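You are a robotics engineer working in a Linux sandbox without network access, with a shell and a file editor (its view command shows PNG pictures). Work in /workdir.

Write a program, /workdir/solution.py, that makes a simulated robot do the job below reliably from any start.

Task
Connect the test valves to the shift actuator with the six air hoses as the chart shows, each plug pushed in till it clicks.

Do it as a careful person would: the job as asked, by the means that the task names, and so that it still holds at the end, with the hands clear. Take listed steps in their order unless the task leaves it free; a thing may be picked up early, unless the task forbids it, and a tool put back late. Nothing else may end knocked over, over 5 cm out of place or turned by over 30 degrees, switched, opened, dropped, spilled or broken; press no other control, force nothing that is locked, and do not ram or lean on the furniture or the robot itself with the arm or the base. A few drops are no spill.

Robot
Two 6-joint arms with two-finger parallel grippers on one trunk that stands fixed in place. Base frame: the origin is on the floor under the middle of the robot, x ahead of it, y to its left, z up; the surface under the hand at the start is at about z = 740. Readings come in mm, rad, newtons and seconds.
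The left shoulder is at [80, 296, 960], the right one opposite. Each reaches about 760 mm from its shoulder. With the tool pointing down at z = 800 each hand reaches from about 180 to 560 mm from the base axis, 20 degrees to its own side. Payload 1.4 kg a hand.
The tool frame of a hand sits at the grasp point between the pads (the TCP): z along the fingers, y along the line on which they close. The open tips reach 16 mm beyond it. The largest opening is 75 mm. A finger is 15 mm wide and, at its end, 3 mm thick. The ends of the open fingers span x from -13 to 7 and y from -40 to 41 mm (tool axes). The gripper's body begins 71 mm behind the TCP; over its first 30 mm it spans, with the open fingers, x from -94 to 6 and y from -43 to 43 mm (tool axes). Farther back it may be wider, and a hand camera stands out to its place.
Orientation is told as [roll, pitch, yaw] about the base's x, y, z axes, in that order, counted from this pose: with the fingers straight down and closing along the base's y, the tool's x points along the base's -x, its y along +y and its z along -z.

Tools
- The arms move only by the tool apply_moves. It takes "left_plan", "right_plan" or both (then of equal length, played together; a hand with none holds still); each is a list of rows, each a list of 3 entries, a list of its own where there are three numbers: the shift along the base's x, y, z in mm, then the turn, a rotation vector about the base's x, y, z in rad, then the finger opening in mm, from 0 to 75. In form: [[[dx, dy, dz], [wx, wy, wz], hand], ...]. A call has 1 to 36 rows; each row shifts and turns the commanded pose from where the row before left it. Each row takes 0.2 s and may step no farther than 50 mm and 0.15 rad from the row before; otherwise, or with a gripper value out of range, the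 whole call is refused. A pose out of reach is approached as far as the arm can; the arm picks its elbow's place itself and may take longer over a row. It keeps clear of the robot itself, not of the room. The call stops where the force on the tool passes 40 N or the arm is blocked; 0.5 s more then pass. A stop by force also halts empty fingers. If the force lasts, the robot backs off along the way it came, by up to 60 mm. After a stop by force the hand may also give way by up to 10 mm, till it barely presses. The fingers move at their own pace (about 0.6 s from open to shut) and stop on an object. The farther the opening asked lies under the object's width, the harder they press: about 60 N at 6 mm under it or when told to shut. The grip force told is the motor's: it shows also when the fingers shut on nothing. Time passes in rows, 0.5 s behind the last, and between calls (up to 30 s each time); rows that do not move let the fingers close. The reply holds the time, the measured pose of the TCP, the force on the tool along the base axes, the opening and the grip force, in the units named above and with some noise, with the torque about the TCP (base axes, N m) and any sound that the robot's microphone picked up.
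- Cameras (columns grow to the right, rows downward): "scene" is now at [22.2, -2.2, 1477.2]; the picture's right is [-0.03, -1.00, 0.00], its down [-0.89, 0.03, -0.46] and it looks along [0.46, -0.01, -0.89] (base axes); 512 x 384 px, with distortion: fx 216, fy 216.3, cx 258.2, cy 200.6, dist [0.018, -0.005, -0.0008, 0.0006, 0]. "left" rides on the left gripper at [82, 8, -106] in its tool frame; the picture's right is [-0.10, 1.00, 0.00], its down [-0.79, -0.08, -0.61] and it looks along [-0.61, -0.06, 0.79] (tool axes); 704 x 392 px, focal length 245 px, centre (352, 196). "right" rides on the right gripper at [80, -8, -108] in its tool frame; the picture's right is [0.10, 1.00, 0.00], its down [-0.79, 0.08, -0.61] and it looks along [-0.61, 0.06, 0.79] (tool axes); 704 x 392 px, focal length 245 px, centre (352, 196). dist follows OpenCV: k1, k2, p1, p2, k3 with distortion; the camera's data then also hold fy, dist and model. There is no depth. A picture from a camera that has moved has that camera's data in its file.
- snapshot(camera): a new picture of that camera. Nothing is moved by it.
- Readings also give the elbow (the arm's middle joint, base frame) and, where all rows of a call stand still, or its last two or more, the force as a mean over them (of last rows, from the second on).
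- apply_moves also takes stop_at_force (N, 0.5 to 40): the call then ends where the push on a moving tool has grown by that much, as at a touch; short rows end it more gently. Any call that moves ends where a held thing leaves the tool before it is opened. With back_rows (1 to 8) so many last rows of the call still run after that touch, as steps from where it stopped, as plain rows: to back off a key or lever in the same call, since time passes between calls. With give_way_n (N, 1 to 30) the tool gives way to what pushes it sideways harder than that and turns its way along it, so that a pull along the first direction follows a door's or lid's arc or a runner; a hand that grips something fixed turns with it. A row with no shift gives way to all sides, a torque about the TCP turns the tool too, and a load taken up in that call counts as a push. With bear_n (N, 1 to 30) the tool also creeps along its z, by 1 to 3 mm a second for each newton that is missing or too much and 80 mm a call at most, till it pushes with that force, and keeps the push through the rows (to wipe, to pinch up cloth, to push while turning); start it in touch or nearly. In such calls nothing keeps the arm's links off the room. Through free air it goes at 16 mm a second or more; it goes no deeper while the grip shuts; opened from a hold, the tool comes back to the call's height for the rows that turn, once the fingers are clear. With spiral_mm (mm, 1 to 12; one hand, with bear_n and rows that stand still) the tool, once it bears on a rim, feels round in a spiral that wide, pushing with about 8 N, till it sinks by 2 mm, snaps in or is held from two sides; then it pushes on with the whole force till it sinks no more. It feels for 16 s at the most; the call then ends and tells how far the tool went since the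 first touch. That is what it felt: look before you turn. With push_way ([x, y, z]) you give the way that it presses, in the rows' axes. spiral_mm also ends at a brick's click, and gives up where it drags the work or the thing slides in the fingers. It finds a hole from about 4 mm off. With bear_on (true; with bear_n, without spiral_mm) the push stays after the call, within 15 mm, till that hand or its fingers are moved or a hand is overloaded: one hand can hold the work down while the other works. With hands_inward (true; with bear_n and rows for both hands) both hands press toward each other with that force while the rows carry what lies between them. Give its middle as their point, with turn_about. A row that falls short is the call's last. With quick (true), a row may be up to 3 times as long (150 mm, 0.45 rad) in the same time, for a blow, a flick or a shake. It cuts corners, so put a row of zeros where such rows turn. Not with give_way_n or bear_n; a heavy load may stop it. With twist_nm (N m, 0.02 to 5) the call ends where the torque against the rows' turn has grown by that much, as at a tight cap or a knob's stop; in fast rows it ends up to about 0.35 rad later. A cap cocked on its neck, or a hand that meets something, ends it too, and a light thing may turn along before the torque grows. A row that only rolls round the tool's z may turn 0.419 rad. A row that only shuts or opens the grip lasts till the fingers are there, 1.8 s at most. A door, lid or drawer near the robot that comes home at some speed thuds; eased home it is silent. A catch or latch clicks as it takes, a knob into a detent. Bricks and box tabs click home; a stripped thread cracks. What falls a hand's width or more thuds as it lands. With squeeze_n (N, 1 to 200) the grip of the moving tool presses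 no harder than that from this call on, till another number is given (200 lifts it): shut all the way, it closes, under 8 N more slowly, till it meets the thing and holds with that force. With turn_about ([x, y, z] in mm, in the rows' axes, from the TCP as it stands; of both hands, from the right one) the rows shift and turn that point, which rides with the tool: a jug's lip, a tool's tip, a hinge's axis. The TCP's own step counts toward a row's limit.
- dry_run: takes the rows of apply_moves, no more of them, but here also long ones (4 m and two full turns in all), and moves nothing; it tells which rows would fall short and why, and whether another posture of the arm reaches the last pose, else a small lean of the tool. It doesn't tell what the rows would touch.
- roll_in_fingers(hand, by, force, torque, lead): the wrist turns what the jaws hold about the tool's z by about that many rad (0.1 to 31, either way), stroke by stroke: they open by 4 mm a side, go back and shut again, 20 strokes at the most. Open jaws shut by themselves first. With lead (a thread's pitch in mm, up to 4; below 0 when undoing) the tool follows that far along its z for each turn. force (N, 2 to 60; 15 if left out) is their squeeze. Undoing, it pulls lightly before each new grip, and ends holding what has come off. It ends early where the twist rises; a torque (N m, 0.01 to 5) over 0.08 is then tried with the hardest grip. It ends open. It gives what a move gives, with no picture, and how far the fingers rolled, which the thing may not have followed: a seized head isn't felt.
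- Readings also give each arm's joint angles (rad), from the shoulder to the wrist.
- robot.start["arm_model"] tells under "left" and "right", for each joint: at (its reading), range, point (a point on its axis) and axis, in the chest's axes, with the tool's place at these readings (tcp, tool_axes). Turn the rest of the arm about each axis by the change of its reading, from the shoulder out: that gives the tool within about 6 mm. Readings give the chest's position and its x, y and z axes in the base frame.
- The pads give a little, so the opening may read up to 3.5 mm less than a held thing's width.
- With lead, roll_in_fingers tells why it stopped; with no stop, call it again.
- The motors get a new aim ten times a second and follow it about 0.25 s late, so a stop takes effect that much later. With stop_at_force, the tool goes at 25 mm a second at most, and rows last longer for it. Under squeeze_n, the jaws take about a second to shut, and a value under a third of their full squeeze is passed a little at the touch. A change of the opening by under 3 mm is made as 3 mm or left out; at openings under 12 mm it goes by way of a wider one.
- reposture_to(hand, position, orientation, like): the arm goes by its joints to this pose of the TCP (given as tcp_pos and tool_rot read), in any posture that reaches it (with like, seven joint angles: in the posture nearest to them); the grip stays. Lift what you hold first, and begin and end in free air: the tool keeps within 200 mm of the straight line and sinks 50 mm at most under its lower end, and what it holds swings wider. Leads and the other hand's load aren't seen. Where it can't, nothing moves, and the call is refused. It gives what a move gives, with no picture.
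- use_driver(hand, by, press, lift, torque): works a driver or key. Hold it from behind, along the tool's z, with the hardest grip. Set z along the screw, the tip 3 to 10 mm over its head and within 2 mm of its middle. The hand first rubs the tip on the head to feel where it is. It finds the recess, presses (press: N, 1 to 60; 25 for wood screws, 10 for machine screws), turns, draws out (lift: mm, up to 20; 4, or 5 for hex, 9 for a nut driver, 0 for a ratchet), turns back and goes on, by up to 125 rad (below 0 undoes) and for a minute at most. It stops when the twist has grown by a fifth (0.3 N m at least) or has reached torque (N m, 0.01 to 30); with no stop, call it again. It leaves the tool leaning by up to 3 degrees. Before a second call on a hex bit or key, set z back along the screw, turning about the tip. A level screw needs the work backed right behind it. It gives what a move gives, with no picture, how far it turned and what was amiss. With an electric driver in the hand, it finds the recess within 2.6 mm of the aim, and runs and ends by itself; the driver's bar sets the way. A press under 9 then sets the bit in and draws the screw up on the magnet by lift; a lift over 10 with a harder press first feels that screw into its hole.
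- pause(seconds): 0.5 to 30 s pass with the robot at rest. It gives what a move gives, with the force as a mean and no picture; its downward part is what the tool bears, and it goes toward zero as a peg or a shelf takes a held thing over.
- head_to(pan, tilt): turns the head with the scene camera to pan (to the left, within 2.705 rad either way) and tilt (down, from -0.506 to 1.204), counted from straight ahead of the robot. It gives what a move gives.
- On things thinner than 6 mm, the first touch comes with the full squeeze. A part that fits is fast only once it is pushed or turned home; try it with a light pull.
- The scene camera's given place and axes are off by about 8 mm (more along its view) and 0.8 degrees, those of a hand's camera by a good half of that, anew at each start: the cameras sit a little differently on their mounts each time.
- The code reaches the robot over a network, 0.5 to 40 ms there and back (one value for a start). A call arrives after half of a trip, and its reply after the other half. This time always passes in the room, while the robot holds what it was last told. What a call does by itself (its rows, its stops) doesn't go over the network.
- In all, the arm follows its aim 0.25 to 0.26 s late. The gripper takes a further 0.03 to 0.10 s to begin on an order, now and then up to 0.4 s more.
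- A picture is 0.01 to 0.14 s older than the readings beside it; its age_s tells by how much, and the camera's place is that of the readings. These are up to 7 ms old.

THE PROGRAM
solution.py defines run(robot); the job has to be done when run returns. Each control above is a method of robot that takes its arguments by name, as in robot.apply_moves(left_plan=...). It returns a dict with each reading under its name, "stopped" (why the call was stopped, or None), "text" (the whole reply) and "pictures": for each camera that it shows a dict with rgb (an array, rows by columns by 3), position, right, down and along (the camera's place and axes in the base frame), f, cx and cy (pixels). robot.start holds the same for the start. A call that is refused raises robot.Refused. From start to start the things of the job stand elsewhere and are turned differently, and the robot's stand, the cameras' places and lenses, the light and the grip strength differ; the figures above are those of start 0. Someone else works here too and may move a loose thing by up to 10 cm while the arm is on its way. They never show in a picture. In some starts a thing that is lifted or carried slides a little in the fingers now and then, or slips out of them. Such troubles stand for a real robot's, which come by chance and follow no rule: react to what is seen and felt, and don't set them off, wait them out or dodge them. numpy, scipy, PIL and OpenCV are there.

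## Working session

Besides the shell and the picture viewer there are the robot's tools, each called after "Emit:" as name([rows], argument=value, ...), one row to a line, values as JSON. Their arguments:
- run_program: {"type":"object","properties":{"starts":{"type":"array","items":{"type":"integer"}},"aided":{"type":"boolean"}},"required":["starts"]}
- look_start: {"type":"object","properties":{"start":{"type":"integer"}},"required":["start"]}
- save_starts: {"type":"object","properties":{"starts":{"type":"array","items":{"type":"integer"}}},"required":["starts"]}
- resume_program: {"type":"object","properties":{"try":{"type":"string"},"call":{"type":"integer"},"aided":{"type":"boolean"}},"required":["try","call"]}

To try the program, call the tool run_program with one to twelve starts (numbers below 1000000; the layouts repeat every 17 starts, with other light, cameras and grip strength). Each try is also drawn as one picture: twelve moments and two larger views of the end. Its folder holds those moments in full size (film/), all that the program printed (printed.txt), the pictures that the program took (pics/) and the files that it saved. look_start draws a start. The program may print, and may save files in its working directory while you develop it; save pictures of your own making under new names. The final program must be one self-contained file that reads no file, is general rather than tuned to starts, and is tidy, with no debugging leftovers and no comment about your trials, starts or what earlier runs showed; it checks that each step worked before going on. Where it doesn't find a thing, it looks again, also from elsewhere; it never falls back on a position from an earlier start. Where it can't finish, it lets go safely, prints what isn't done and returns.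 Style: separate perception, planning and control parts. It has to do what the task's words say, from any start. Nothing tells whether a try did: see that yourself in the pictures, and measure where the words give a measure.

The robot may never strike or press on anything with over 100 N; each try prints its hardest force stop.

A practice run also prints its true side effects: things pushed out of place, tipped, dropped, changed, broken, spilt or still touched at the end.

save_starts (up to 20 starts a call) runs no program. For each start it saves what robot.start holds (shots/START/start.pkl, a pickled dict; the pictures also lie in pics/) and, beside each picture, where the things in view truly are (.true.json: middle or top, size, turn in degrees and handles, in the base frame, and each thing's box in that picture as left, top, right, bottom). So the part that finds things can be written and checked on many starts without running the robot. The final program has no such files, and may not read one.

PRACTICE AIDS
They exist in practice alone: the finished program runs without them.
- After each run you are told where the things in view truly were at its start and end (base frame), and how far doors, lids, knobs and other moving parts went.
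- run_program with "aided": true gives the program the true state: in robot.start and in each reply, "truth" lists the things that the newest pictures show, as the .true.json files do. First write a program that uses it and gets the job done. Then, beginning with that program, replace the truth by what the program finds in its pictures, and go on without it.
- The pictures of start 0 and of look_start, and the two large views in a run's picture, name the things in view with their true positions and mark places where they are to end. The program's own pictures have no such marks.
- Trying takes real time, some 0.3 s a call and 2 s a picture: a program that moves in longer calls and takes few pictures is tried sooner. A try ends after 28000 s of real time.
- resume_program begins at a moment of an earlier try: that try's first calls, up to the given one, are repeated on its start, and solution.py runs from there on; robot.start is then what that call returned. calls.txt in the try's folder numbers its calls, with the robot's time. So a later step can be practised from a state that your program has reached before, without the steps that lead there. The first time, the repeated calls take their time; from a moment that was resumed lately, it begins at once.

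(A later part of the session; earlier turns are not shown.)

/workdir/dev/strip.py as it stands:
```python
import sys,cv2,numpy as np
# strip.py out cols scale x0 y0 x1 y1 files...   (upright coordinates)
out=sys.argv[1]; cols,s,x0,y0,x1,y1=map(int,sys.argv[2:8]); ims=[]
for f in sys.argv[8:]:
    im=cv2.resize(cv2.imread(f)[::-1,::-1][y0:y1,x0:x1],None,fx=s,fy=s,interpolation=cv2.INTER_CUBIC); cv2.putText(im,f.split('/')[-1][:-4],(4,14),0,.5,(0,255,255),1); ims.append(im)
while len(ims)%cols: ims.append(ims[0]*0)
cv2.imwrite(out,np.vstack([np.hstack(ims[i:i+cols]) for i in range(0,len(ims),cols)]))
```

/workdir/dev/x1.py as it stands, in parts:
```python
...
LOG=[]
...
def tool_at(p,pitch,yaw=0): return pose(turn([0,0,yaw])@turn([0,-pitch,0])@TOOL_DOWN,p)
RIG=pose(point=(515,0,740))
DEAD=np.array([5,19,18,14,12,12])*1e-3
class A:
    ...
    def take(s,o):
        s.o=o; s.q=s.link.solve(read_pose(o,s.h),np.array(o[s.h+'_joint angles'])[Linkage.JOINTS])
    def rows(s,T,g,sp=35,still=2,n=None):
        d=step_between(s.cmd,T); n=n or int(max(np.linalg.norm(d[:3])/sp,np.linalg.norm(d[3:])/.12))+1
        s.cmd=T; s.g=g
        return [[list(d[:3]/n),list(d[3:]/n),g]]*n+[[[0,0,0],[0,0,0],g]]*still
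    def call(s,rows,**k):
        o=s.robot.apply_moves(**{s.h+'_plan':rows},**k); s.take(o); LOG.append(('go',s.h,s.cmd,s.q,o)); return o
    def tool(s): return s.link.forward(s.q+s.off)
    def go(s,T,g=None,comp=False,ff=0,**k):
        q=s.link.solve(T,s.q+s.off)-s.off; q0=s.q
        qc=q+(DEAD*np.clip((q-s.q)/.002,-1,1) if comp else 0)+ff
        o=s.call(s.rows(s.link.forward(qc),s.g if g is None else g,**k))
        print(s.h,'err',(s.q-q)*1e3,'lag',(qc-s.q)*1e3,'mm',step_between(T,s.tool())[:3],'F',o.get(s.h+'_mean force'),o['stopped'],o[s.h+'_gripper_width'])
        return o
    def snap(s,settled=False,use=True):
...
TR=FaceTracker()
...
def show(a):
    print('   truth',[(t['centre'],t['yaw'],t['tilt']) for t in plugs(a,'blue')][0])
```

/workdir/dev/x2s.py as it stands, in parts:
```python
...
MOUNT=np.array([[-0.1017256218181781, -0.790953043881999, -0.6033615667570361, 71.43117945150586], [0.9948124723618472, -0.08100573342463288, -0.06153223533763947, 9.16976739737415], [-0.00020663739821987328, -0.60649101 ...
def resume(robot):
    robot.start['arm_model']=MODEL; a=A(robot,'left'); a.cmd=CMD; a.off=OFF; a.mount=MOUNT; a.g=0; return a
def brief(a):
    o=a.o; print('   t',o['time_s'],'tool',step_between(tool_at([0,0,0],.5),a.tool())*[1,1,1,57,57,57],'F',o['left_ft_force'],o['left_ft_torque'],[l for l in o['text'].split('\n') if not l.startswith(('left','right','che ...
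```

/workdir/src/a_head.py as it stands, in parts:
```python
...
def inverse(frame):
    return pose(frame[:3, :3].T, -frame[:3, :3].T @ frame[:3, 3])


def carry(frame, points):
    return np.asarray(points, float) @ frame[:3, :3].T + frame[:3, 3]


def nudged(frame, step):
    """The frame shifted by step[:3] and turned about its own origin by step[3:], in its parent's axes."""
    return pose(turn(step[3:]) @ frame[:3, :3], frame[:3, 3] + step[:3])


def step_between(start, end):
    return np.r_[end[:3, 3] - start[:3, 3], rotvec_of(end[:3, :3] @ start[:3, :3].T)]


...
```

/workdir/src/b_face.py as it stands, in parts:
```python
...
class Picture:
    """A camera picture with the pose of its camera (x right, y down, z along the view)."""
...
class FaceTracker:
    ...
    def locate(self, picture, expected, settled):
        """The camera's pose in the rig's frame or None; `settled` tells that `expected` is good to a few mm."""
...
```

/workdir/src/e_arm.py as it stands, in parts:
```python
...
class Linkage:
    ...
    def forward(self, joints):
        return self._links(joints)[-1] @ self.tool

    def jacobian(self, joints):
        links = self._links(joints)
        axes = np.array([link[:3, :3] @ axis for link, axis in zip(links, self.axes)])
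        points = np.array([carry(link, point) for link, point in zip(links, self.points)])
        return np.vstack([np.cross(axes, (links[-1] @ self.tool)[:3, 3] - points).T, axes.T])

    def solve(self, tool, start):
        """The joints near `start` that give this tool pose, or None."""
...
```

View /workdir/v/m.png

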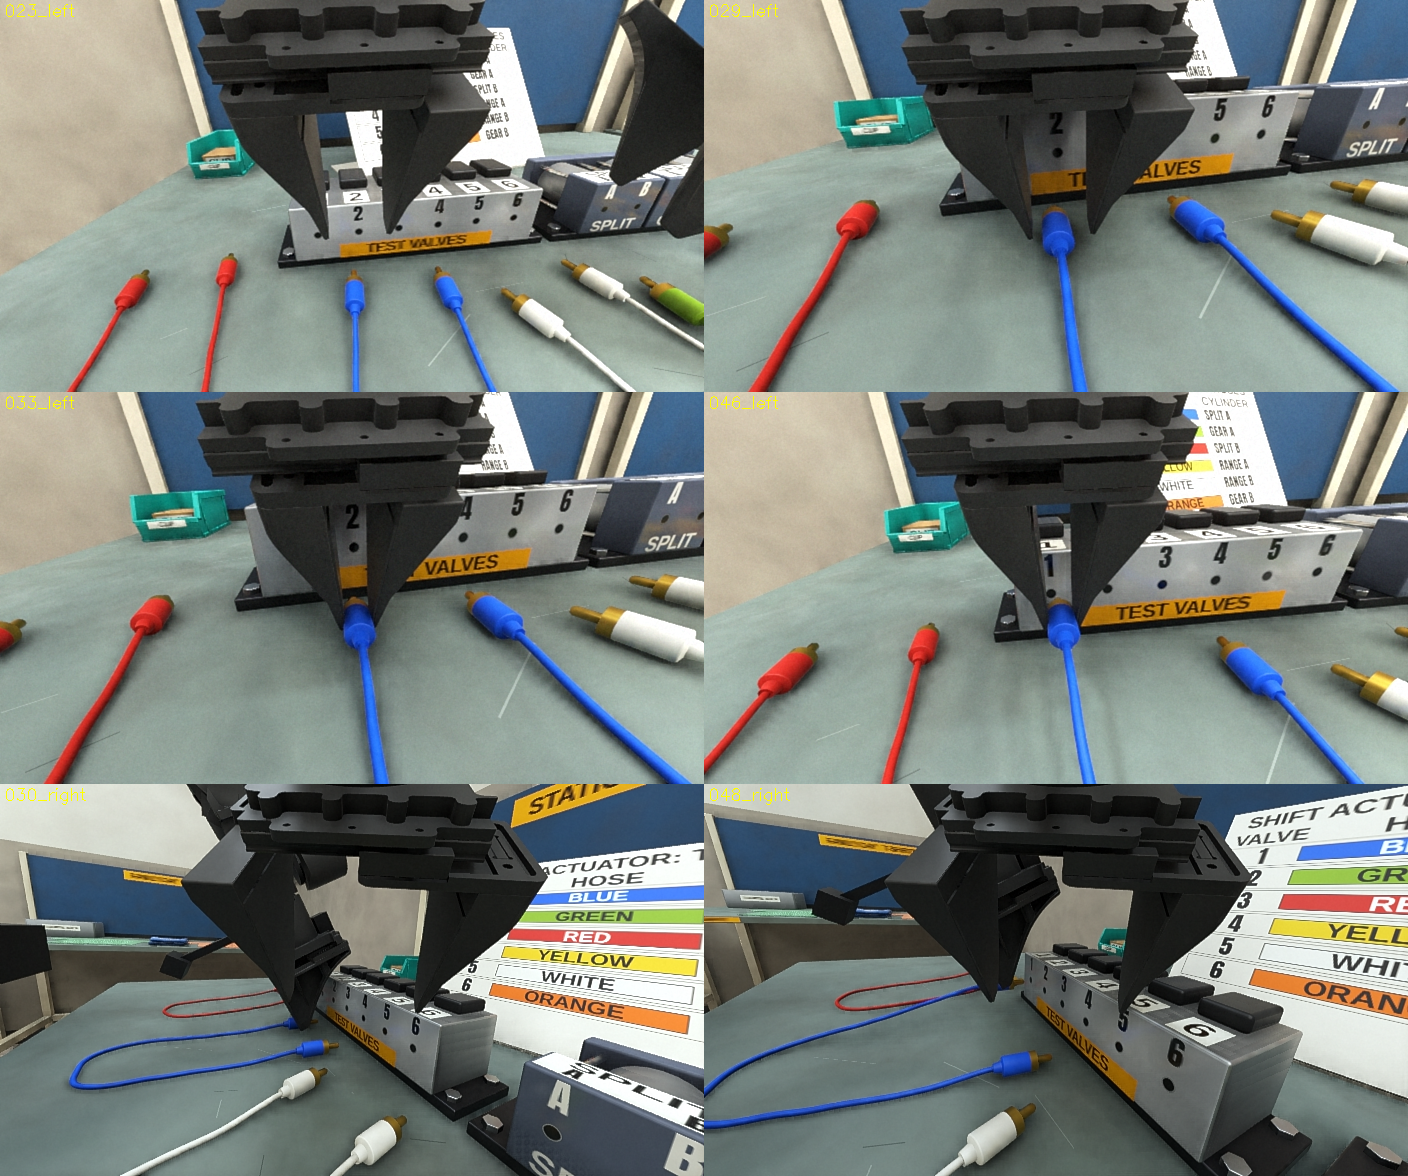

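View /workdir/v/s.png

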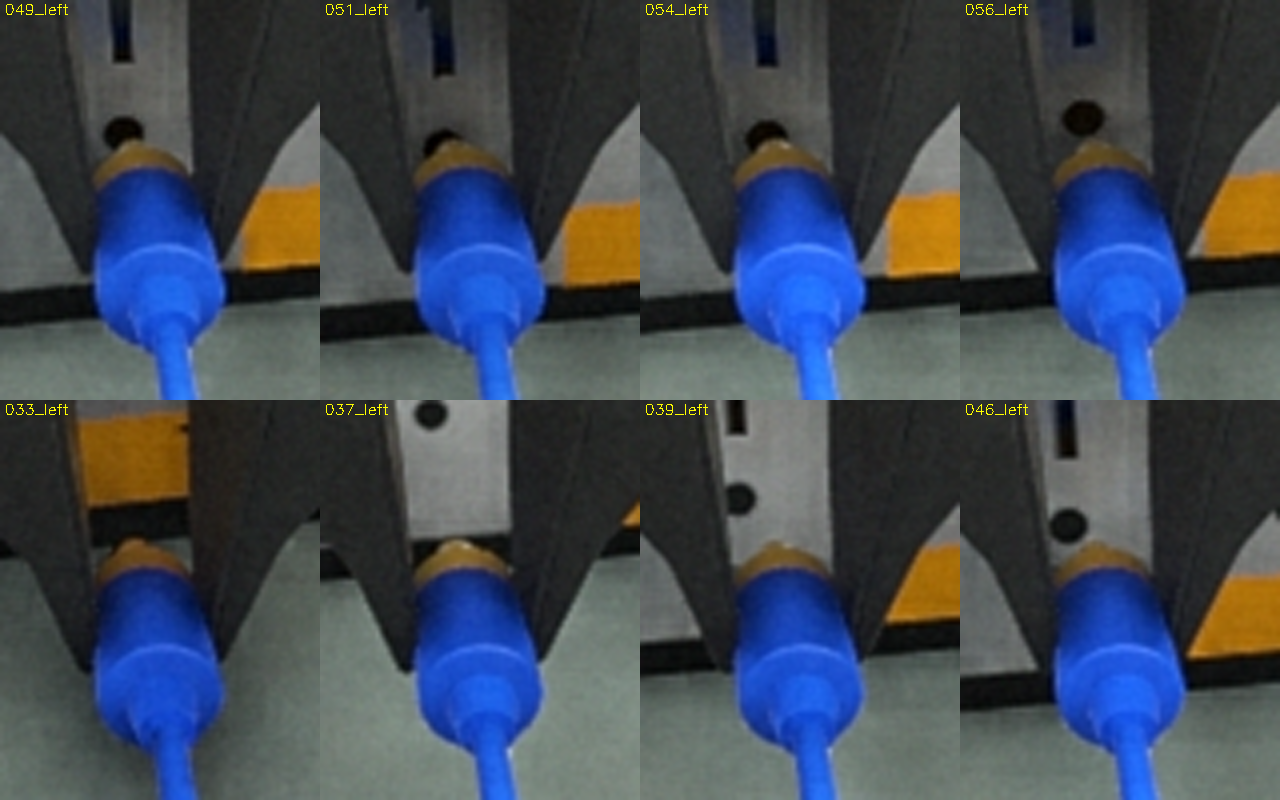

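```bash
cd /workdir; cat > dev/x3.py <<'EOF'
K=np.array([80,80,80,10,10,10.])
def qcmd(a): return a.link.solve(a.cmd,a.q)
def settle(a,q,n=4,tol=np.array([.5,.5,.5,1,1,2])*1e-3,ff=0):
    for i in range(n):
        e=q-a.q; lag=qcmd(a)-a.q-ff
        if (np.abs(e)<tol).all(): break
        s=np.sign(e); want=np.where(np.abs(e)<tol,lag*0.8, e+s*np.maximum(lag*s,0.8*DEAD))
        o=a.call(a.rows(a.link.forward(a.q+want+ff),a.g,still=0))
        print('      it',i,'err',(a.q-q)*1e3,'lag',(qcmd(a)-a.q)*1e3,'mm',step_between(a.link.forward(q),a.link.forward(a.q))[:3])
def run(robot):
  try:
    L=resume(robot)
    for i in range(3):
        o=robot.pause(seconds=1); q0=L.q; L.take(o); print('creep',(L.q-q0)*1e3,'lag',(qcmd(L)-L.q)*1e3)
    ray=np.array([(703-353.2-351.5)/244.9,(391-208.7-195.5)/244.9,1]); tipc=ray*TIPD
    def tip():
        f=L.snap(True); return carry(f.camera,tipc)
    for x in(-9,-6,-4.5,-2,2):
        t=tip(); print('tip',t); show(L)
        W=nudged(L.tool(),np.r_[[x,250,38]-t,0,0,0]); W[:3,:3]=tool_at([0,0,0],.5)[:3,:3] if x==-9 else W[:3,:3]
        settle(L,L.link.solve(W,L.q+L.off)-L.off,n=4 if x<-3 else 1); brief(L)
    t=tip(); print('tip',t); show(L)
    W=nudged(L.tool(),np.r_[[9.5,250,38]-t,0,0,0])
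    for F in(0,3,6,9,12,15,18):
        q=L.link.solve(W,L.q+L.off); ff=L.link.jacobian(q)[0]*F/1000/K
        o=L.go(W,comp=True,ff=ff); brief(L); print('tip',tip()); show(L)
        if o['stopped']: break
  finally: pickle.dump((robot.start,LOG),open('log.pkl','wb'))
EOF
cat > dev/t5.py <<'EOF'
exec(open('src/a_head.py').read()); exec(open('src/b_face.py').read()); exec(open('src/e_arm.py').read()); exec(open('dev/x1.py').read())
import json
for n,guess in(('051',[484.5,251.6,791.5]),('054',[485.3,252.5,790.1]),('049',[480.5,251.6,791.5])):
    j=json.load(open(f'runs/007_start0/pics/{n}_left.json')); j['rgb']=cv2.imread(f'runs/007_start0/pics/{n}_left.png')[...,::-1]
    if 'f' not in j: print(j.keys())
    p=Picture(j); exec(open('dev/x2s.py').read())
    f=TR.locate(p,inverse(RIG)@tool_at(guess,.5)@MOUNT,True)
    ray=np.array([(703-353.2-351.5)/244.9,(391-208.7-195.5)/244.9,1]); d=f.camera[:3,:3]@ray; k=(-2.5-f.camera[0,3])/d[0]
    print(k,f.camera[:3,3]+k*d,f.camera[:3,3])
EOF
python dev/t5.py
```

```text
159.1698234653876 [ -2.5 248.6  37.6] [-144.5  259.2  109.3]
158.57089486895953 [ -2.5 249.2  35.9] [-142.9  259.3  109.3]
163.5393850621242 [ -2.5 248.7  34.8] [-148.2  259.   108.9]
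```

```bash
cd /workdir; (cat src/a_head.py src/b_face.py src/e_arm.py dev/x1.py dev/x2s.py; echo TIPD=158.9; cat dev/x3.py) > solution.py
```

```text
(no output)
```

Emit:
resume_program(try="runs/005_start0", call=38, aided=true)

```text
start 0: the program ran to its end; ended at 66 s after 35 calls; force stops 0; side effects: air blue hose a is still touched; picture: runs/008_start0/film.png
truly, at the start (base frame, mm): blue air hose middle [344.0, 191.0, 743.0]; blue hose plug middle [475.0, 220.0, 748.0], turned -95.0 degrees; blue hose plug middle [468.0, 140.0, 748.0], turned -95.0 degrees; green air hose middle [303.0, -62.0, 744.0]; green hose plug middle [430.0, -28.0, 748.0], turned -95.0 degrees; green hose plug middle [429.0, -108.0, 748.0], turned -92.0 degrees; red air hose middle [388.0, 360.0, 743.0]; red hose plug middle [506.0, 423.0, 748.0], turned -79.0 degrees; red hose plug middle [521.0, 344.0, 748.0], turned -79.0 degrees; yellow air hose middle [332.0, -168.0, 743.0]; yellow hose plug middle [464.0, -149.0, 748.0], turned -99.0 degrees; yellow hose plug middle [451.0, -228.0, 748.0], turned -99.0 degrees; white air hose middle [327.0, 12.0, 744.0]; white hose plug middle [435.0, 89.0, 748.0], turned -71.0 degrees; white hose plug middle [460.0, 12.0, 748.0], turned -77.0 degrees; orange air hose middle [251.0, -400.0, 743.0]
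truly, at the end (base frame, mm): blue air hose middle [361.0, 210.0, 751.0]; blue hose plug middle [503.0, 250.0, 781.0], turned -90.0 degrees; blue hose plug middle [468.0, 140.0, 748.0], turned -95.0 degrees; green air hose middle [303.0, -62.0, 744.0]; green hose plug middle [430.0, -28.0, 748.0], turned -95.0 degrees; green hose plug middle [429.0, -108.0, 748.0], turned -92.0 degrees; red air hose middle [388.0, 360.0, 743.0]; red hose plug middle [506.0, 423.0, 748.0], turned -79.0 degrees; red hose plug middle [521.0, 344.0, 748.0], turned -79.0 degrees; yellow air hose middle [332.0, -168.0, 743.0]; yellow hose plug middle [464.0, -149.0, 748.0], turned -99.0 degrees; yellow hose plug middle [451.0, -228.0, 748.0], turned -99.0 degrees; white air hose middle [327.0, 12.0, 744.0]; white hose plug middle [435.0, 89.0, 748.0], turned -71.0 degrees; white hose plug middle [460.0, 12.0, 748.0], turned -77.0 degrees; orange air hose middle [251.0, -400.0, 743.0]
]
   t 57.7 tool [486.8 250.4 793.2  -0.1   1.3   0.7] F [-5.3, 0.9, 1.9] [0.0, -0.05, -0.06] []
  fix 20 13 [-0.7  0.   0.7 -0.1 -0.2  0.3]
tip [ -0.8 250.3  38.9]
   truth ([496.0, 250.0, 780.0], -90.0, 89)
left err [ -3.3 -12.2   2.   45.4  -3.8  -6. ] lag [ -1.7  31.2 -20.  -31.4  -2.8  -6. ] mm [-9.2  2.2  1.5] F [-7.53, 0.48, 4.15] None 14.7
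   t 59.0 tool [487.9 252.3 793.8   0.2   3.3   0.5] F [-7.4, 0.9, 3.8] [0.01, -0.1, 0.03] []
  fix 22 13 [-0.8 -1.9  1.1  0.1 -0.1  0.2]
tip [ -0.5 250.3  38.8]
   truth ([496.0, 250.0, 781.0], -90.0, 87)
left err [ 2.1 -9.7 -3.1 41.6  2.3  0.3] lag [   1.    22.5  -29.1 -125.2   15.2   11.9] mm [-6.9  0.3  2.1] F [-9.39, 0.98, 3.61] None 14.7
   t 60.5 tool [490.2 250.4 794.5   0.3   2.9   0.6] F [-9.6, 0.4, 3.5] [-0.04, 0.08, -0.05] []
  fix 24 13 [-1.4 -0.   0.9 -0.   0.1  0.3]
tip [  1.  250.3  38.9]
   truth ([498.0, 250.0, 781.0], -90.0, 87)
left err [-4.1 -8.5 -1.9 31.5 -1.3 -1.4] lag [  -4.6   15.    -8.9 -184.7    0.4   -0. ] mm [-5.   2.3  1.9] F [-6.72, 0.18, 4.64] None 14.7
   t 61.8 tool [492.1 252.4 794.2   0.1   2.5   0.8] F [-6.1, -0.3, 5.4] [0.05, 0.12, 0.02] []
  fix 26 13 [-2.1 -2.   1.2  0.1  0.2  0.1]
tip [  2.2 250.2  38.9]
   truth ([499.0, 250.0, 781.0], -90.0, 87)
left err [-1.2 -7.2  1.  10.   4.4  0. ] lag [   0.6    7.5  -27.3 -232.8   19.9    8.5] mm [-1.4  1.5  2.1] F [-8.24, 0.89, 3.6] None 14.7
   t 63.1 tool [495.8 251.5 794.4   0.2   1.5   0.9] F [-8.3, 0.2, 4.1] [-0.04, 0.16, -0.05] []
  fix 28 14 [-2.7 -1.   1.   0.   0.4  0.2]
tip [  5.4 250.4  39. ]
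   truth ([502.0, 250.0, 781.0], -90.0, 88)
left err [-3.  -7.1 -1.8  7.4  3.2 -0.1] lag [  -1.3    1.2  -64.4 -299.8    7.     0.6] mm [0.3 1.8 3. ] F [-14.05, 1.32, 2.02] None 14.7
   t 64.6 tool [497.5 251.9 795.3   0.1   1.2   0.9] F [-14.8, 2.1, 2.1] [-0.01, 0.24, 0.03] []
  fix 30 14 [-3.5 -1.4  0.5  0.1  0.6  0.1]
tip [  6.  250.4  39. ]
   truth ([503.0, 250.0, 781.0], -90.0, 88)
left err [-1.6 -6.8 -0.5 15.9  3.1 -0.9] lag [  -2.7   -5.3  -55.  -377.9   12.6    2.5] mm [-2.3  1.6  1.9] F [-14.31, 1.23, 3.15] stopped in row 3 (left hand): the arm was blocked; the commanded pose is now the measured one 14.7
   t 66.4 tool [494.9 251.6 794.2   0.2   1.7   0.8] F [-0.2, 0.0, 1.2] [0.01, 0.02, -0.04] ['stops so far: 1', 'stopped in row 3 (left hand): the arm was blocked; the commanded pose is now the measured one']
  fix 32 14 [-1.2 -1.3  0.3  0.1 -0.1  0.2]
tip [  6.4 250.4  39. ]
   truth ([503.0, 250.0, 781.0], -90.0, 88)
```

```bash
cd /workdir; cat runs/008_start0/printed.txt | head -60; ls runs/008_start0/pics runs/008_start0/film;  python dev/strip.py v/s.png 4 4 320 170 400 270 $(ls runs/008_start0/pics/*_left.png | tail -12)
```

```text
creep [-0.3  0.2 -0.4  0.2 -0.1 -0.3] lag [ -4.4  20.  -13.1 -12.    8.1   5.9]
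creep [-0.3  0.3 -0.4  0.2 -0.1 -0.3] lag [ -4.1  19.7 -12.6 -12.2   8.3   6.1]
creep [-0.3  0.3 -0.4  0.2 -0.1 -0.3] lag [ -3.8  19.5 -12.2 -12.3   8.4   6.4]
  fix 1 15 [-0.8 -2.2  0.1 -0.1 -0.1  0. ]
tip [-13.2 247.1  38.5]
   truth ([483.0, 247.0, 780.0], -91.0, 90)
      it 0 err [  3.7  -5.1  11.2 -11.1   2.3   2.1] lag [ -7.7  24.5 -25.6  22.3 -11.9 -11.7] mm [-1.2 -1.2 -0.1]
      it 1 err [ -2.    5.3 -11.6   9.5  -6.9  -3.2] lag [ -5.8  19.3 -14.   12.8  -5.   -8.5] mm [ 1.4 -0.4  0.3]
      it 2 err [ 1.3  2.2  1.6  8.  -2.3 -3.3] lag [  2.7 -17.4  12.8 -19.2  11.9  12.9] mm [-3.  -0.5 -1.9]
      it 3 err [-2.6  2.2 -1.1  0.5 -1.2  3.2] lag [ -1.4 -19.6 -13.3 -19.7  13.    9.7] mm [ 0.   0.7 -0.6]
   t 49.4 tool [478.5 253.9 791.5  -0.1   0.1   0.3] F [-0.7, -0.5, -2.1] [-0.03, 0.07, -0.07] []
  fix 6 15 [-0.6 -1.6 -0.8 -0.2 -0.  -0.1]
tip [ -9.  251.   35.9]
   truth ([487.0, 251.0, 777.0], -90.0, 90)
      it 0 err [ 3.8 -1.5  4.3 -7.4  4.   2.1] lag [  0.2  16.7 -18.7  18.6   5.7   4.3] mm [ 0.2 -1.1  0. ]
      it 1 err [-1.  -1.5  2.4  1.2  0.8 -1.6] lag [ -3.   18.2 -21.1  17.4 -10.4  -8. ] mm [-0.9  0.7 -0.2]
      it 2 err [ 2.6 -2.3 -5.4 -1.5 -1.  -1. ] lag [  1.4  20.5 -15.7  -9.7  -6.5  -7. ] mm [ 2.7 -1.6  2.5]
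      it 3 err [-1.1 -0.1  3.   2.5  2.3 -1.5] lag [-2.9 20.6 11.4  8.7  7.3 -5.1] mm [-1.6  1.1 -1. ]
   t 52.7 tool [479.9 254.1 792.7   0.1   0.4   0.3] F [-0.3, 0.1, 1.8] [-0.05, -0.06, 0.03] []
  fix 11 13 [-0.5 -1.9  0.3 -0.2 -0.3  0.2]
tip [ -7.2 251.5  38.6]
   truth ([489.0, 251.0, 780.0], -90.0, 90)
      it 0 err [1.6 2.6 3.5 1.2 1.9 0.1] lag [  2.4  18.1 -17.9  10.    7.7   9.5] mm [-2.1 -0.1 -2.1]
      it 1 err [-2.9  1.3 -5.8  1.2 -0.6  1.6] lag [ -1.1 -16.5 -12.1 -12.4  -9.    6.1] mm [1.9 0.9 0.9]
      it 2 err [ 1.9  0.4  4.8 -2.2  0.5  1.8] lag [  2.1 -16.9   9.6 -10.2  -8.3   4.6] mm [-1.5 -0.6 -1.3]
      it 3 err [-3.2  0.3  1.6  2.9 -0.8  2. ] lag [ -0.8 -13.4 -16.    8.3  -5.4   3.6] mm [-1.2  1.3 -0.8]
   t 55.8 tool [481.4 253.9 791.2   0.    0.7   0.6] F [-1.6, -0.4, -2.1] [0.04, -0.04, 0.0] []
  fix 16 14 [-0.7 -1.5 -0.6  0.  -0.1  0.1]
tip [ -6.3 251.9  35.7]
   truth ([490.0, 251.0, 777.0], -90.0, 89)
      it 0 err [ 0.2 -4.9  3.  -1.3 -0.5 -0.1] lag [  3.8  20.1 -19.   12.5  10.1   9.7] mm [-0.1 -0.1  1.3]
   t 56.8 tool [485.6 251.8 794.8  -0.    0.5   0.6] F [-4.1, 1.0, 0.2] [-0.01, -0.04, 0.0] []
  fix 18 13 [-0.8 -0.6  0.7  0.  -0.1  0.3]
tip [ -2.  251.2  40.8]
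   truth ([495.0, 251.0, 782.0], -90.0, 90)
      it 0 err [ 0.7 -3.9 -4.7 22.4 -0.6  3.4] lag [  3.3  24.  -14.4 -11.6   7.9   2.8] mm [-2.8 -0.2  1.2]
   t 57.7 tool [486.8 250.4 793.2  -0.1   1.3   0.7] F [-5.3, 0.9, 1.9] [0.0, -0.05, -0.06] []
  fix 20 13 [-0.7  0.   0.7 -0.1 -0.2  0.3]
tip [ -0.8 250.3  38.9]
   truth ([496.0, 250.0, 780.0], -90.0, 89)
left err [ -3.3 -12.2   2.   45.4  -3.8  -6. ] lag [ -1.7  31.2 -20.  -31.4  -2.8  -6. ] mm [-9.2  2.2  1.5] F [-7.53, 0.48, 4.15] None 14.7
   t 59.0 tool [487.9 252.3 793.8   0.2   3.3   0.5] F [-7.4, 0.9, 3.8] [0.01, -0.1, 0.03] []
  fix 22 13 [-0.8 -1.9  1.1  0.1 -0.1  0.2]
tip [ -0.5 250.3  38.8]
   truth ([496.0, 250.0, 781.0], -90.0, 87)
left err [ 2.1 -9.7 -3.1 41.6  2.3  0.3] lag [   1.    22.5  -29.1 -125.2   15.2   11.9] mm [-6.9  0.3  2.1] F [-9.39, 0.98, 3.61] None 14.7
   t 60.5 tool [490.2 250.4 794.5   0.3   2.9   0.6] F [-9.6, 0.4, 3.5] [-0.04, 0.08, -0.05] []
  fix 24 13 [-1.4 -0.   0.9 -0.   0.1  0.3]
tip [  1.  250.3  38.9]
   truth ([498.0, 250.0, 781.0], -90.0, 87)
left err [-4.1 -8.5 -1.9 31.5 -1.3 -1.4] lag [  -4.6   15.    -8.9 -184.7    0.4   -0. ] mm [-5.   2.3  1.9] F [-6.72, 0.18, 4.64] None 14.7
   t 61.8 tool [492.1 252.4 794.2   0.1   2.5   0.8] F [-6.1, -0.3, 5.4] [0.05, 0.12, 0.02] []
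  fix 26 13 [-2.1 -2.   1.2  0.1  0.2  0.1]
tip [  2.2 250.2  38.9]
   truth ([499.0, 250.0, 781.0], -90.0, 87)
left err [-1.2 -7.2  1.  10.   4.4  0. ] lag [   0.6    7.5  -27.3 -232.8   19.9    8.5] mm [-1.4  1.5  2.1] F [-8.24, 0.89, 3.6] None 14.7
   t 63.1 tool [495.8 251.5 794.4   0.2   1.5   0.9] F [-8.3, 0.2, 4.1] [-0.04, 0.16, -0.05] []
  fix 28 14 [-2.7 -1.   1.   0.   0.4  0.2]
tip [  5.4 250.4  39. ]
   truth ([502.0, 250.0, 781.0], -90.0, 88)
runs/008_start0/film:
00_40s.png
01_40s.png
02_46s.png
03_46s.png
04_51s.png
05_51s.png
06_57s.png
07_57s.png
08_62s.png
09_62s.png
10_66s.png
11_66s.png

runs/008_start0/pics:
052_left.json
052_left.png
057_left.json
057_left.png
063_left.json
063_left.png
068_left.json
068_left.png
071_left.json
071_left.png
073_left.json
073_left.png
075_left.json
075_left.png
077_left.json
077_left.png
079_left.json
079_left.png
082_left.json
082_left.png
084_left.json
084_left.png
086_left.json
086_left.png
```

View /workdir/v/s.png

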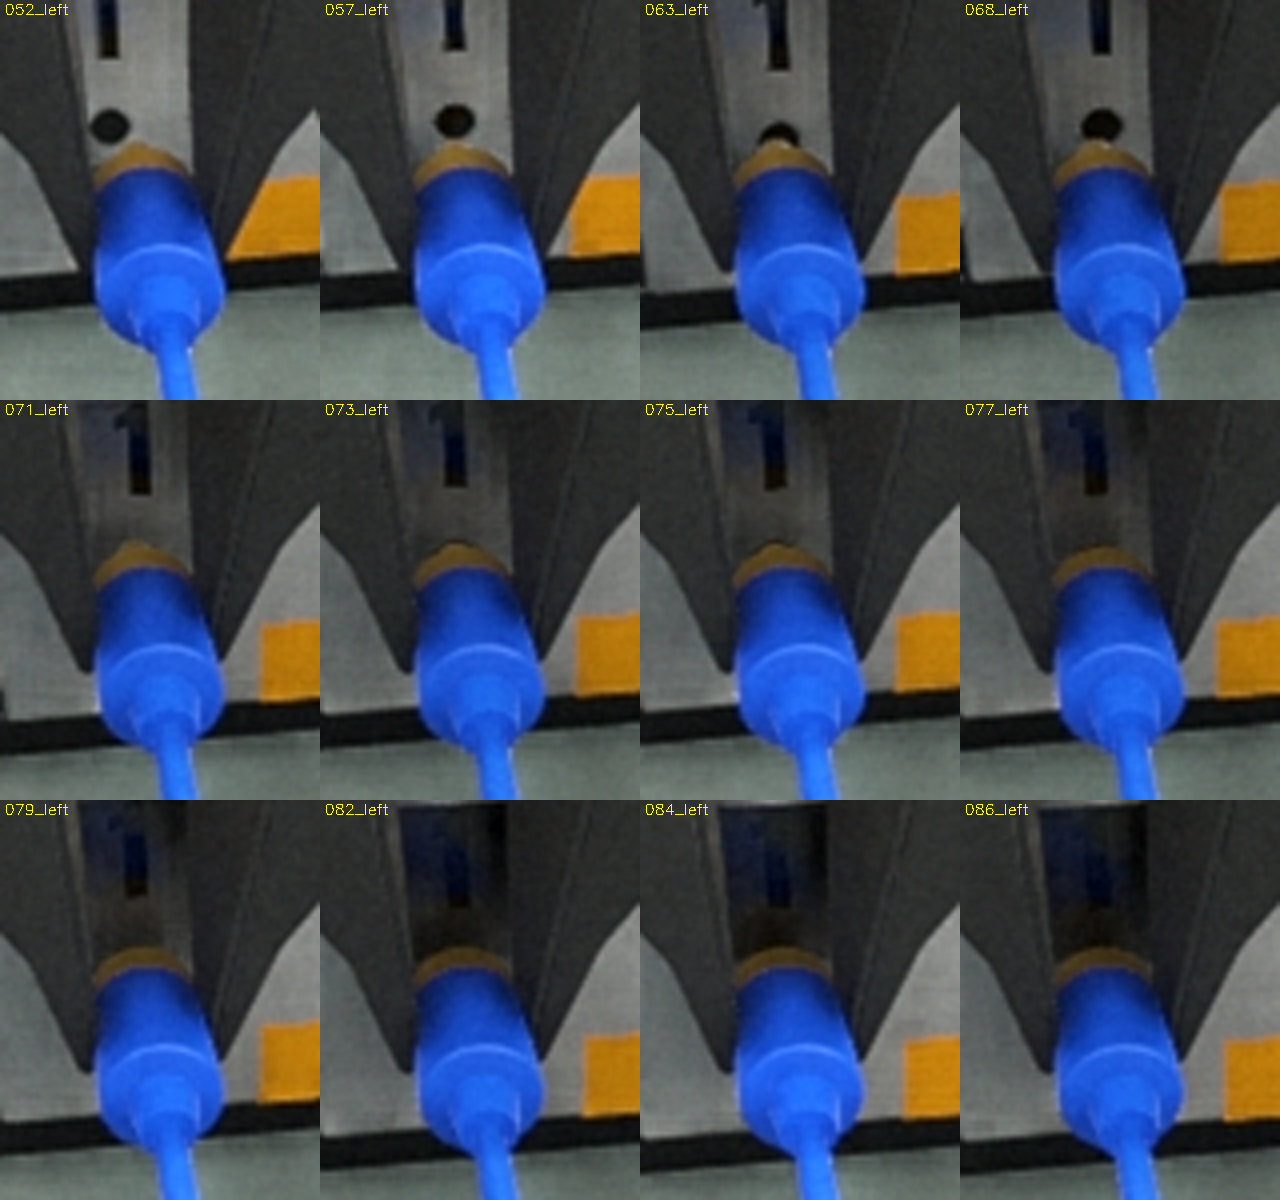

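```bash
cd /workdir; cat > dev/x4.py <<'EOF'
def run(robot):
  D={}
  try:
    L=A(robot,'left'); T=tool_at([470,170,860],.6); L.go(T); q0=L.link.solve(T,L.q); cur=[q0]
    def path(qs,key):
        rows=[]
        for q in qs: rows+=L.rows(L.link.forward(q),75,still=0,n=1)
        o=L.call(rows); cur[0]=qs[-1]
        D.setdefault(key,[]).append((qs[-1]-q0,L.q-q0,o['time_s'],o['left_ft_force']))
    for k in list(range(-10,22))+list(range(22,-22,-1)): path([q0+k*2e-3],'stair')
    rng=np.random.default_rng(0)
    for n in(1,3,8):
      for sg in(1,-1):
        for i in range(4):
            g=q0+rng.normal(0,3e-3,6); b=g-sg*np.array([30,60,60,50,50,50])*1e-3
            path([b,b,b]+[b+(g-b)*(k+1)/n for k in range(n)],('ramp',n,sg))
    for hold in(1,2):
        for i in range(5):
            g=q0+rng.normal(0,6e-3,6); amp=np.array([8,25,25,16,16,16])*1e-3
            path([g+amp*a*(-1)**k for k,a in enumerate(np.linspace(1.6,.5,14)) for _ in range(hold)]+[g],('dither',hold))
  finally: pickle.dump(D,open('log.pkl','wb'))
EOF
cat src/a_head.py src/b_face.py src/e_arm.py dev/x1.py dev/x4.py > solution.py
```

```text
(no output)
```

Emit:
run_program(starts=[0,1,2])

```text
start 0: the program crashed; ended at 59 s after 78 calls; force stops 0; side effects: none; picture: runs/009_start0/film.png
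truly, at the start (base frame, mm): blue air hose middle [344.0, 191.0, 743.0]; blue hose plug middle [475.0, 220.0, 748.0], turned -95.0 degrees; blue hose plug middle [468.0, 140.0, 748.0], turned -95.0 degrees; green air hose middle [303.0, -62.0, 744.0]; green hose plug middle [430.0, -28.0, 748.0], turned -95.0 degrees; green hose plug middle [429.0, -108.0, 748.0], turned -92.0 degrees; red air hose middle [388.0, 360.0, 743.0]; red hose plug middle [506.0, 423.0, 748.0], turned -79.0 degrees; red hose plug middle [521.0, 344.0, 748.0], turned -79.0 degrees; yellow air hose middle [332.0, -168.0, 743.0]; yellow hose plug middle [464.0, -149.0, 748.0], turned -99.0 degrees; yellow hose plug middle [451.0, -228.0, 748.0], turned -99.0 degrees; white air hose middle [327.0, 12.0, 744.0]; white hose plug middle [435.0, 89.0, 748.0], turned -71.0 degrees; white hose plug middle [460.0, 12.0, 748.0], turned -77.0 degrees; orange air hose middle [251.0, -400.0, 743.0]
truly, at the end (base frame, mm): blue air hose middle [344.0, 191.0, 743.0]; blue hose plug middle [475.0, 220.0, 748.0], turned -95.0 degrees; blue hose plug middle [468.0, 140.0, 748.0], turned -95.0 degrees; green air hose middle [303.0, -62.0, 744.0]; green hose plug middle [430.0, -28.0, 748.0], turned -95.0 degrees; green hose plug middle [429.0, -108.0, 748.0], turned -92.0 degrees; red air hose middle [388.0, 360.0, 743.0]; red hose plug middle [506.0, 423.0, 748.0], turned -79.0 degrees; red hose plug middle [521.0, 344.0, 748.0], turned -79.0 degrees; yellow air hose middle [332.0, -168.0, 743.0]; yellow hose plug middle [464.0, -149.0, 748.0], turned -99.0 degrees; yellow hose plug middle [451.0, -228.0, 748.0], turned -99.0 degrees; white air hose middle [327.0, 12.0, 744.0]; white hose plug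 middle [435.0, 89.0, 748.0], turned -71.0 degrees; white hose plug middle [460.0, 12.0, 748.0], turned -77.0 degrees; orange air hose middle [251.0, -400.0, 743.0]
left err [ -8.1 -19.2  -3.7  13.1 -11.2  -6.9] lag [  8.1  19.2   3.7 -13.1  11.2   6.9] mm [0.7 1.8 7.6] F [0.3, 0.53, 1.51] None 75.0
Traceback (most recent call last):
  File "solution.py", line 420, in run
    path([b,b,b]+[b+(g-b)*(k+1)/n for k in range(n)],('ramp',n,sg))
    ~~~~^^^^^^^^^^^^^^^^^^^^^^^^^^^^^^^^^^^^^^^^^^^^^^^^^^^^^^^^^^^
  File "solution.py", line 412, in path
    o=L.call(rows); cur[0]=qs[-1]
  File "solution.py", line 370, in call
    o=s.robot.apply_moves(**{s.h+'_plan':rows},**k); s.take(o); LOG.append(('go',s.h,s.cmd,s.q,o)); return o
Refused: row 4 steps farther than a row can; nothing moved

start 1: the program crashed; ended at 59 s after 78 calls; force stops 0; side effects: none; picture: runs/009_start1/film.png
truly, at the start (base frame, mm): blue air hose middle [319.0, 184.0, 743.0]; blue hose plug middle [449.0, 216.0, 748.0], turned -94.0 degrees; blue hose plug middle [444.0, 136.0, 748.0], turned -94.0 degrees; green air hose middle [347.0, 23.0, 743.0]; green hose plug middle [477.0, 54.0, 748.0], turned -94.0 degrees; green hose plug middle [471.0, -26.0, 748.0], turned -94.0 degrees; red air hose middle [434.0, 317.0, 743.0]; red hose plug middle [517.0, 421.0, 748.0], turned -56.0 degrees; red hose plug middle [562.0, 355.0, 748.0], turned -56.0 degrees; yellow air hose middle [268.0, -106.0, 743.0]; yellow hose plug middle [400.0, -82.0, 748.0], turned -97.0 degrees; yellow hose plug middle [390.0, -162.0, 748.0], turned -97.0 degrees; white air hose middle [251.0, 148.0, 744.0]; white hose plug middle [381.0, 177.0, 748.0], turned -95.0 degrees; white hose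 plug middle [374.0, 98.0, 748.0], turned -95.0 degrees; orange air hose middle [256.0, -369.0, 743.0]
truly, at the end (base frame, mm): blue air hose middle [319.0, 184.0, 743.0]; blue hose plug middle [449.0, 216.0, 748.0], turned -94.0 degrees; blue hose plug middle [444.0, 136.0, 748.0], turned -94.0 degrees; green air hose middle [347.0, 23.0, 743.0]; green hose plug middle [477.0, 54.0, 748.0], turned -94.0 degrees; green hose plug middle [471.0, -26.0, 748.0], turned -94.0 degrees; red air hose middle [434.0, 317.0, 743.0]; red hose plug middle [517.0, 421.0, 748.0], turned -56.0 degrees; red hose plug middle [562.0, 355.0, 748.0], turned -56.0 degrees; yellow air hose middle [268.0, -106.0, 743.0]; yellow hose plug middle [400.0, -82.0, 748.0], turned -97.0 degrees; yellow hose plug middle [390.0, -162.0, 748.0], turned -97.0 degrees; white air hose middle [251.0, 148.0, 744.0]; white hose plug middle [381.0, 177.0, 748.0], turned -95.0 degrees; white hose plug middle [374.0, 98.0, 748.0], turned -95.0 degrees; orange air hose middle [256.0, -369.0, 743.0]
left err [ -4.9 -16.5 -11.1  22.5  -9.6  -3.3] lag [  4.9  16.5  11.1 -22.5   9.6   3.3] mm [0.5 0.5 8. ] F [0.14, 0.37, 1.35] None 75.0
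Traceback (most recent call last):
  File "solution.py", line 420, in run
    path([b,b,b]+[b+(g-b)*(k+1)/n for k in range(n)],('ramp',n,sg))
    ~~~~^^^^^^^^^^^^^^^^^^^^^^^^^^^^^^^^^^^^^^^^^^^^^^^^^^^^^^^^^^^
  File "solution.py", line 412, in path
    o=L.call(rows); cur[0]=qs[-1]
  File "solution.py", line 370, in call
    o=s.robot.apply_moves(**{s.h+'_plan':rows},**k); s.take(o); LOG.append(('go',s.h,s.cmd,s.q,o)); return o
Refused: row 4 steps farther than a row can; nothing moved

start 2: the program crashed; ended at 60 s after 78 calls; force stops 0; side effects: none; picture: runs/009_start2/film.png
truly, at the start (base frame, mm): blue air hose middle [301.0, 136.0, 744.0]; blue hose plug middle [421.0, 216.0, 748.0], turned -70.0 degrees; blue hose plug middle [420.0, 137.0, 748.0], turned -70.0 degrees; green air hose middle [287.0, -45.0, 744.0]; green hose plug middle [420.0, -29.0, 748.0], turned -98.0 degrees; green hose plug middle [406.0, -103.0, 748.0], turned -101.0 degrees; red air hose middle [341.0, 315.0, 743.0]; red hose plug middle [469.0, 355.0, 748.0], turned -90.0 degrees; red hose plug middle [469.0, 275.0, 748.0], turned -90.0 degrees; yellow air hose middle [348.0, -102.0, 743.0]; yellow hose plug middle [477.0, -67.0, 748.0], turned -93.0 degrees; yellow hose plug middle [474.0, -147.0, 748.0], turned -93.0 degrees; white air hose middle [307.0, 48.0, 744.0]; white hose plug middle [429.0, 91.0, 748.0], turned -86.0 degrees; white hose plug middle [440.0, 15.0, 748.0], turned -90.0 degrees; orange air hose middle [275.0, -233.0, 743.0]
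truly, at the end (base frame, mm): blue air hose middle [301.0, 136.0, 744.0]; blue hose plug middle [421.0, 216.0, 748.0], turned -70.0 degrees; blue hose plug middle [420.0, 137.0, 748.0], turned -70.0 degrees; green air hose middle [287.0, -45.0, 744.0]; green hose plug middle [420.0, -29.0, 748.0], turned -98.0 degrees; green hose plug middle [406.0, -103.0, 748.0], turned -101.0 degrees; red air hose middle [341.0, 315.0, 743.0]; red hose plug middle [469.0, 355.0, 748.0], turned -90.0 degrees; red hose plug middle [469.0, 275.0, 748.0], turned -90.0 degrees; yellow air hose middle [348.0, -102.0, 743.0]; yellow hose plug middle [477.0, -67.0, 748.0], turned -93.0 degrees; yellow hose plug middle [474.0, -147.0, 748.0], turned -93.0 degrees; white air hose middle [307.0, 48.0, 744.0]; white hose plug middle [429.0, 91.0, 748.0], turned -86.0 degrees; white hose plug middle [440.0, 15.0, 748.0], turned -90.0 degrees; orange air hose middle [275.0, -233.0, 743.0]
left err [ -5.6 -14.  -13.2  25.2 -13.3  -6.6] lag [  5.6  14.   13.2 -25.2  13.3   6.6] mm [0.3 0.4 7.3] F [0.01, 0.18, 1.11] None 75.1
Traceback (most recent call last):
  File "solution.py", line 420, in run
    path([b,b,b]+[b+(g-b)*(k+1)/n for k in range(n)],('ramp',n,sg))
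    ~~~~^^^^^^^^^^^^^^^^^^^^^^^^^^^^^^^^^^^^^^^^^^^^^^^^^^^^^^^^^^^
  File "solution.py", line 412, in path
    o=L.call(rows); cur[0]=qs[-1]
  File "solution.py", line 370, in call
    o=s.robot.apply_moves(**{s.h+'_plan':rows},**k); s.take(o); LOG.append(('go',s.h,s.cmd,s.q,o)); return o
Refused: row 4 steps farther than a row can; nothing moved
```

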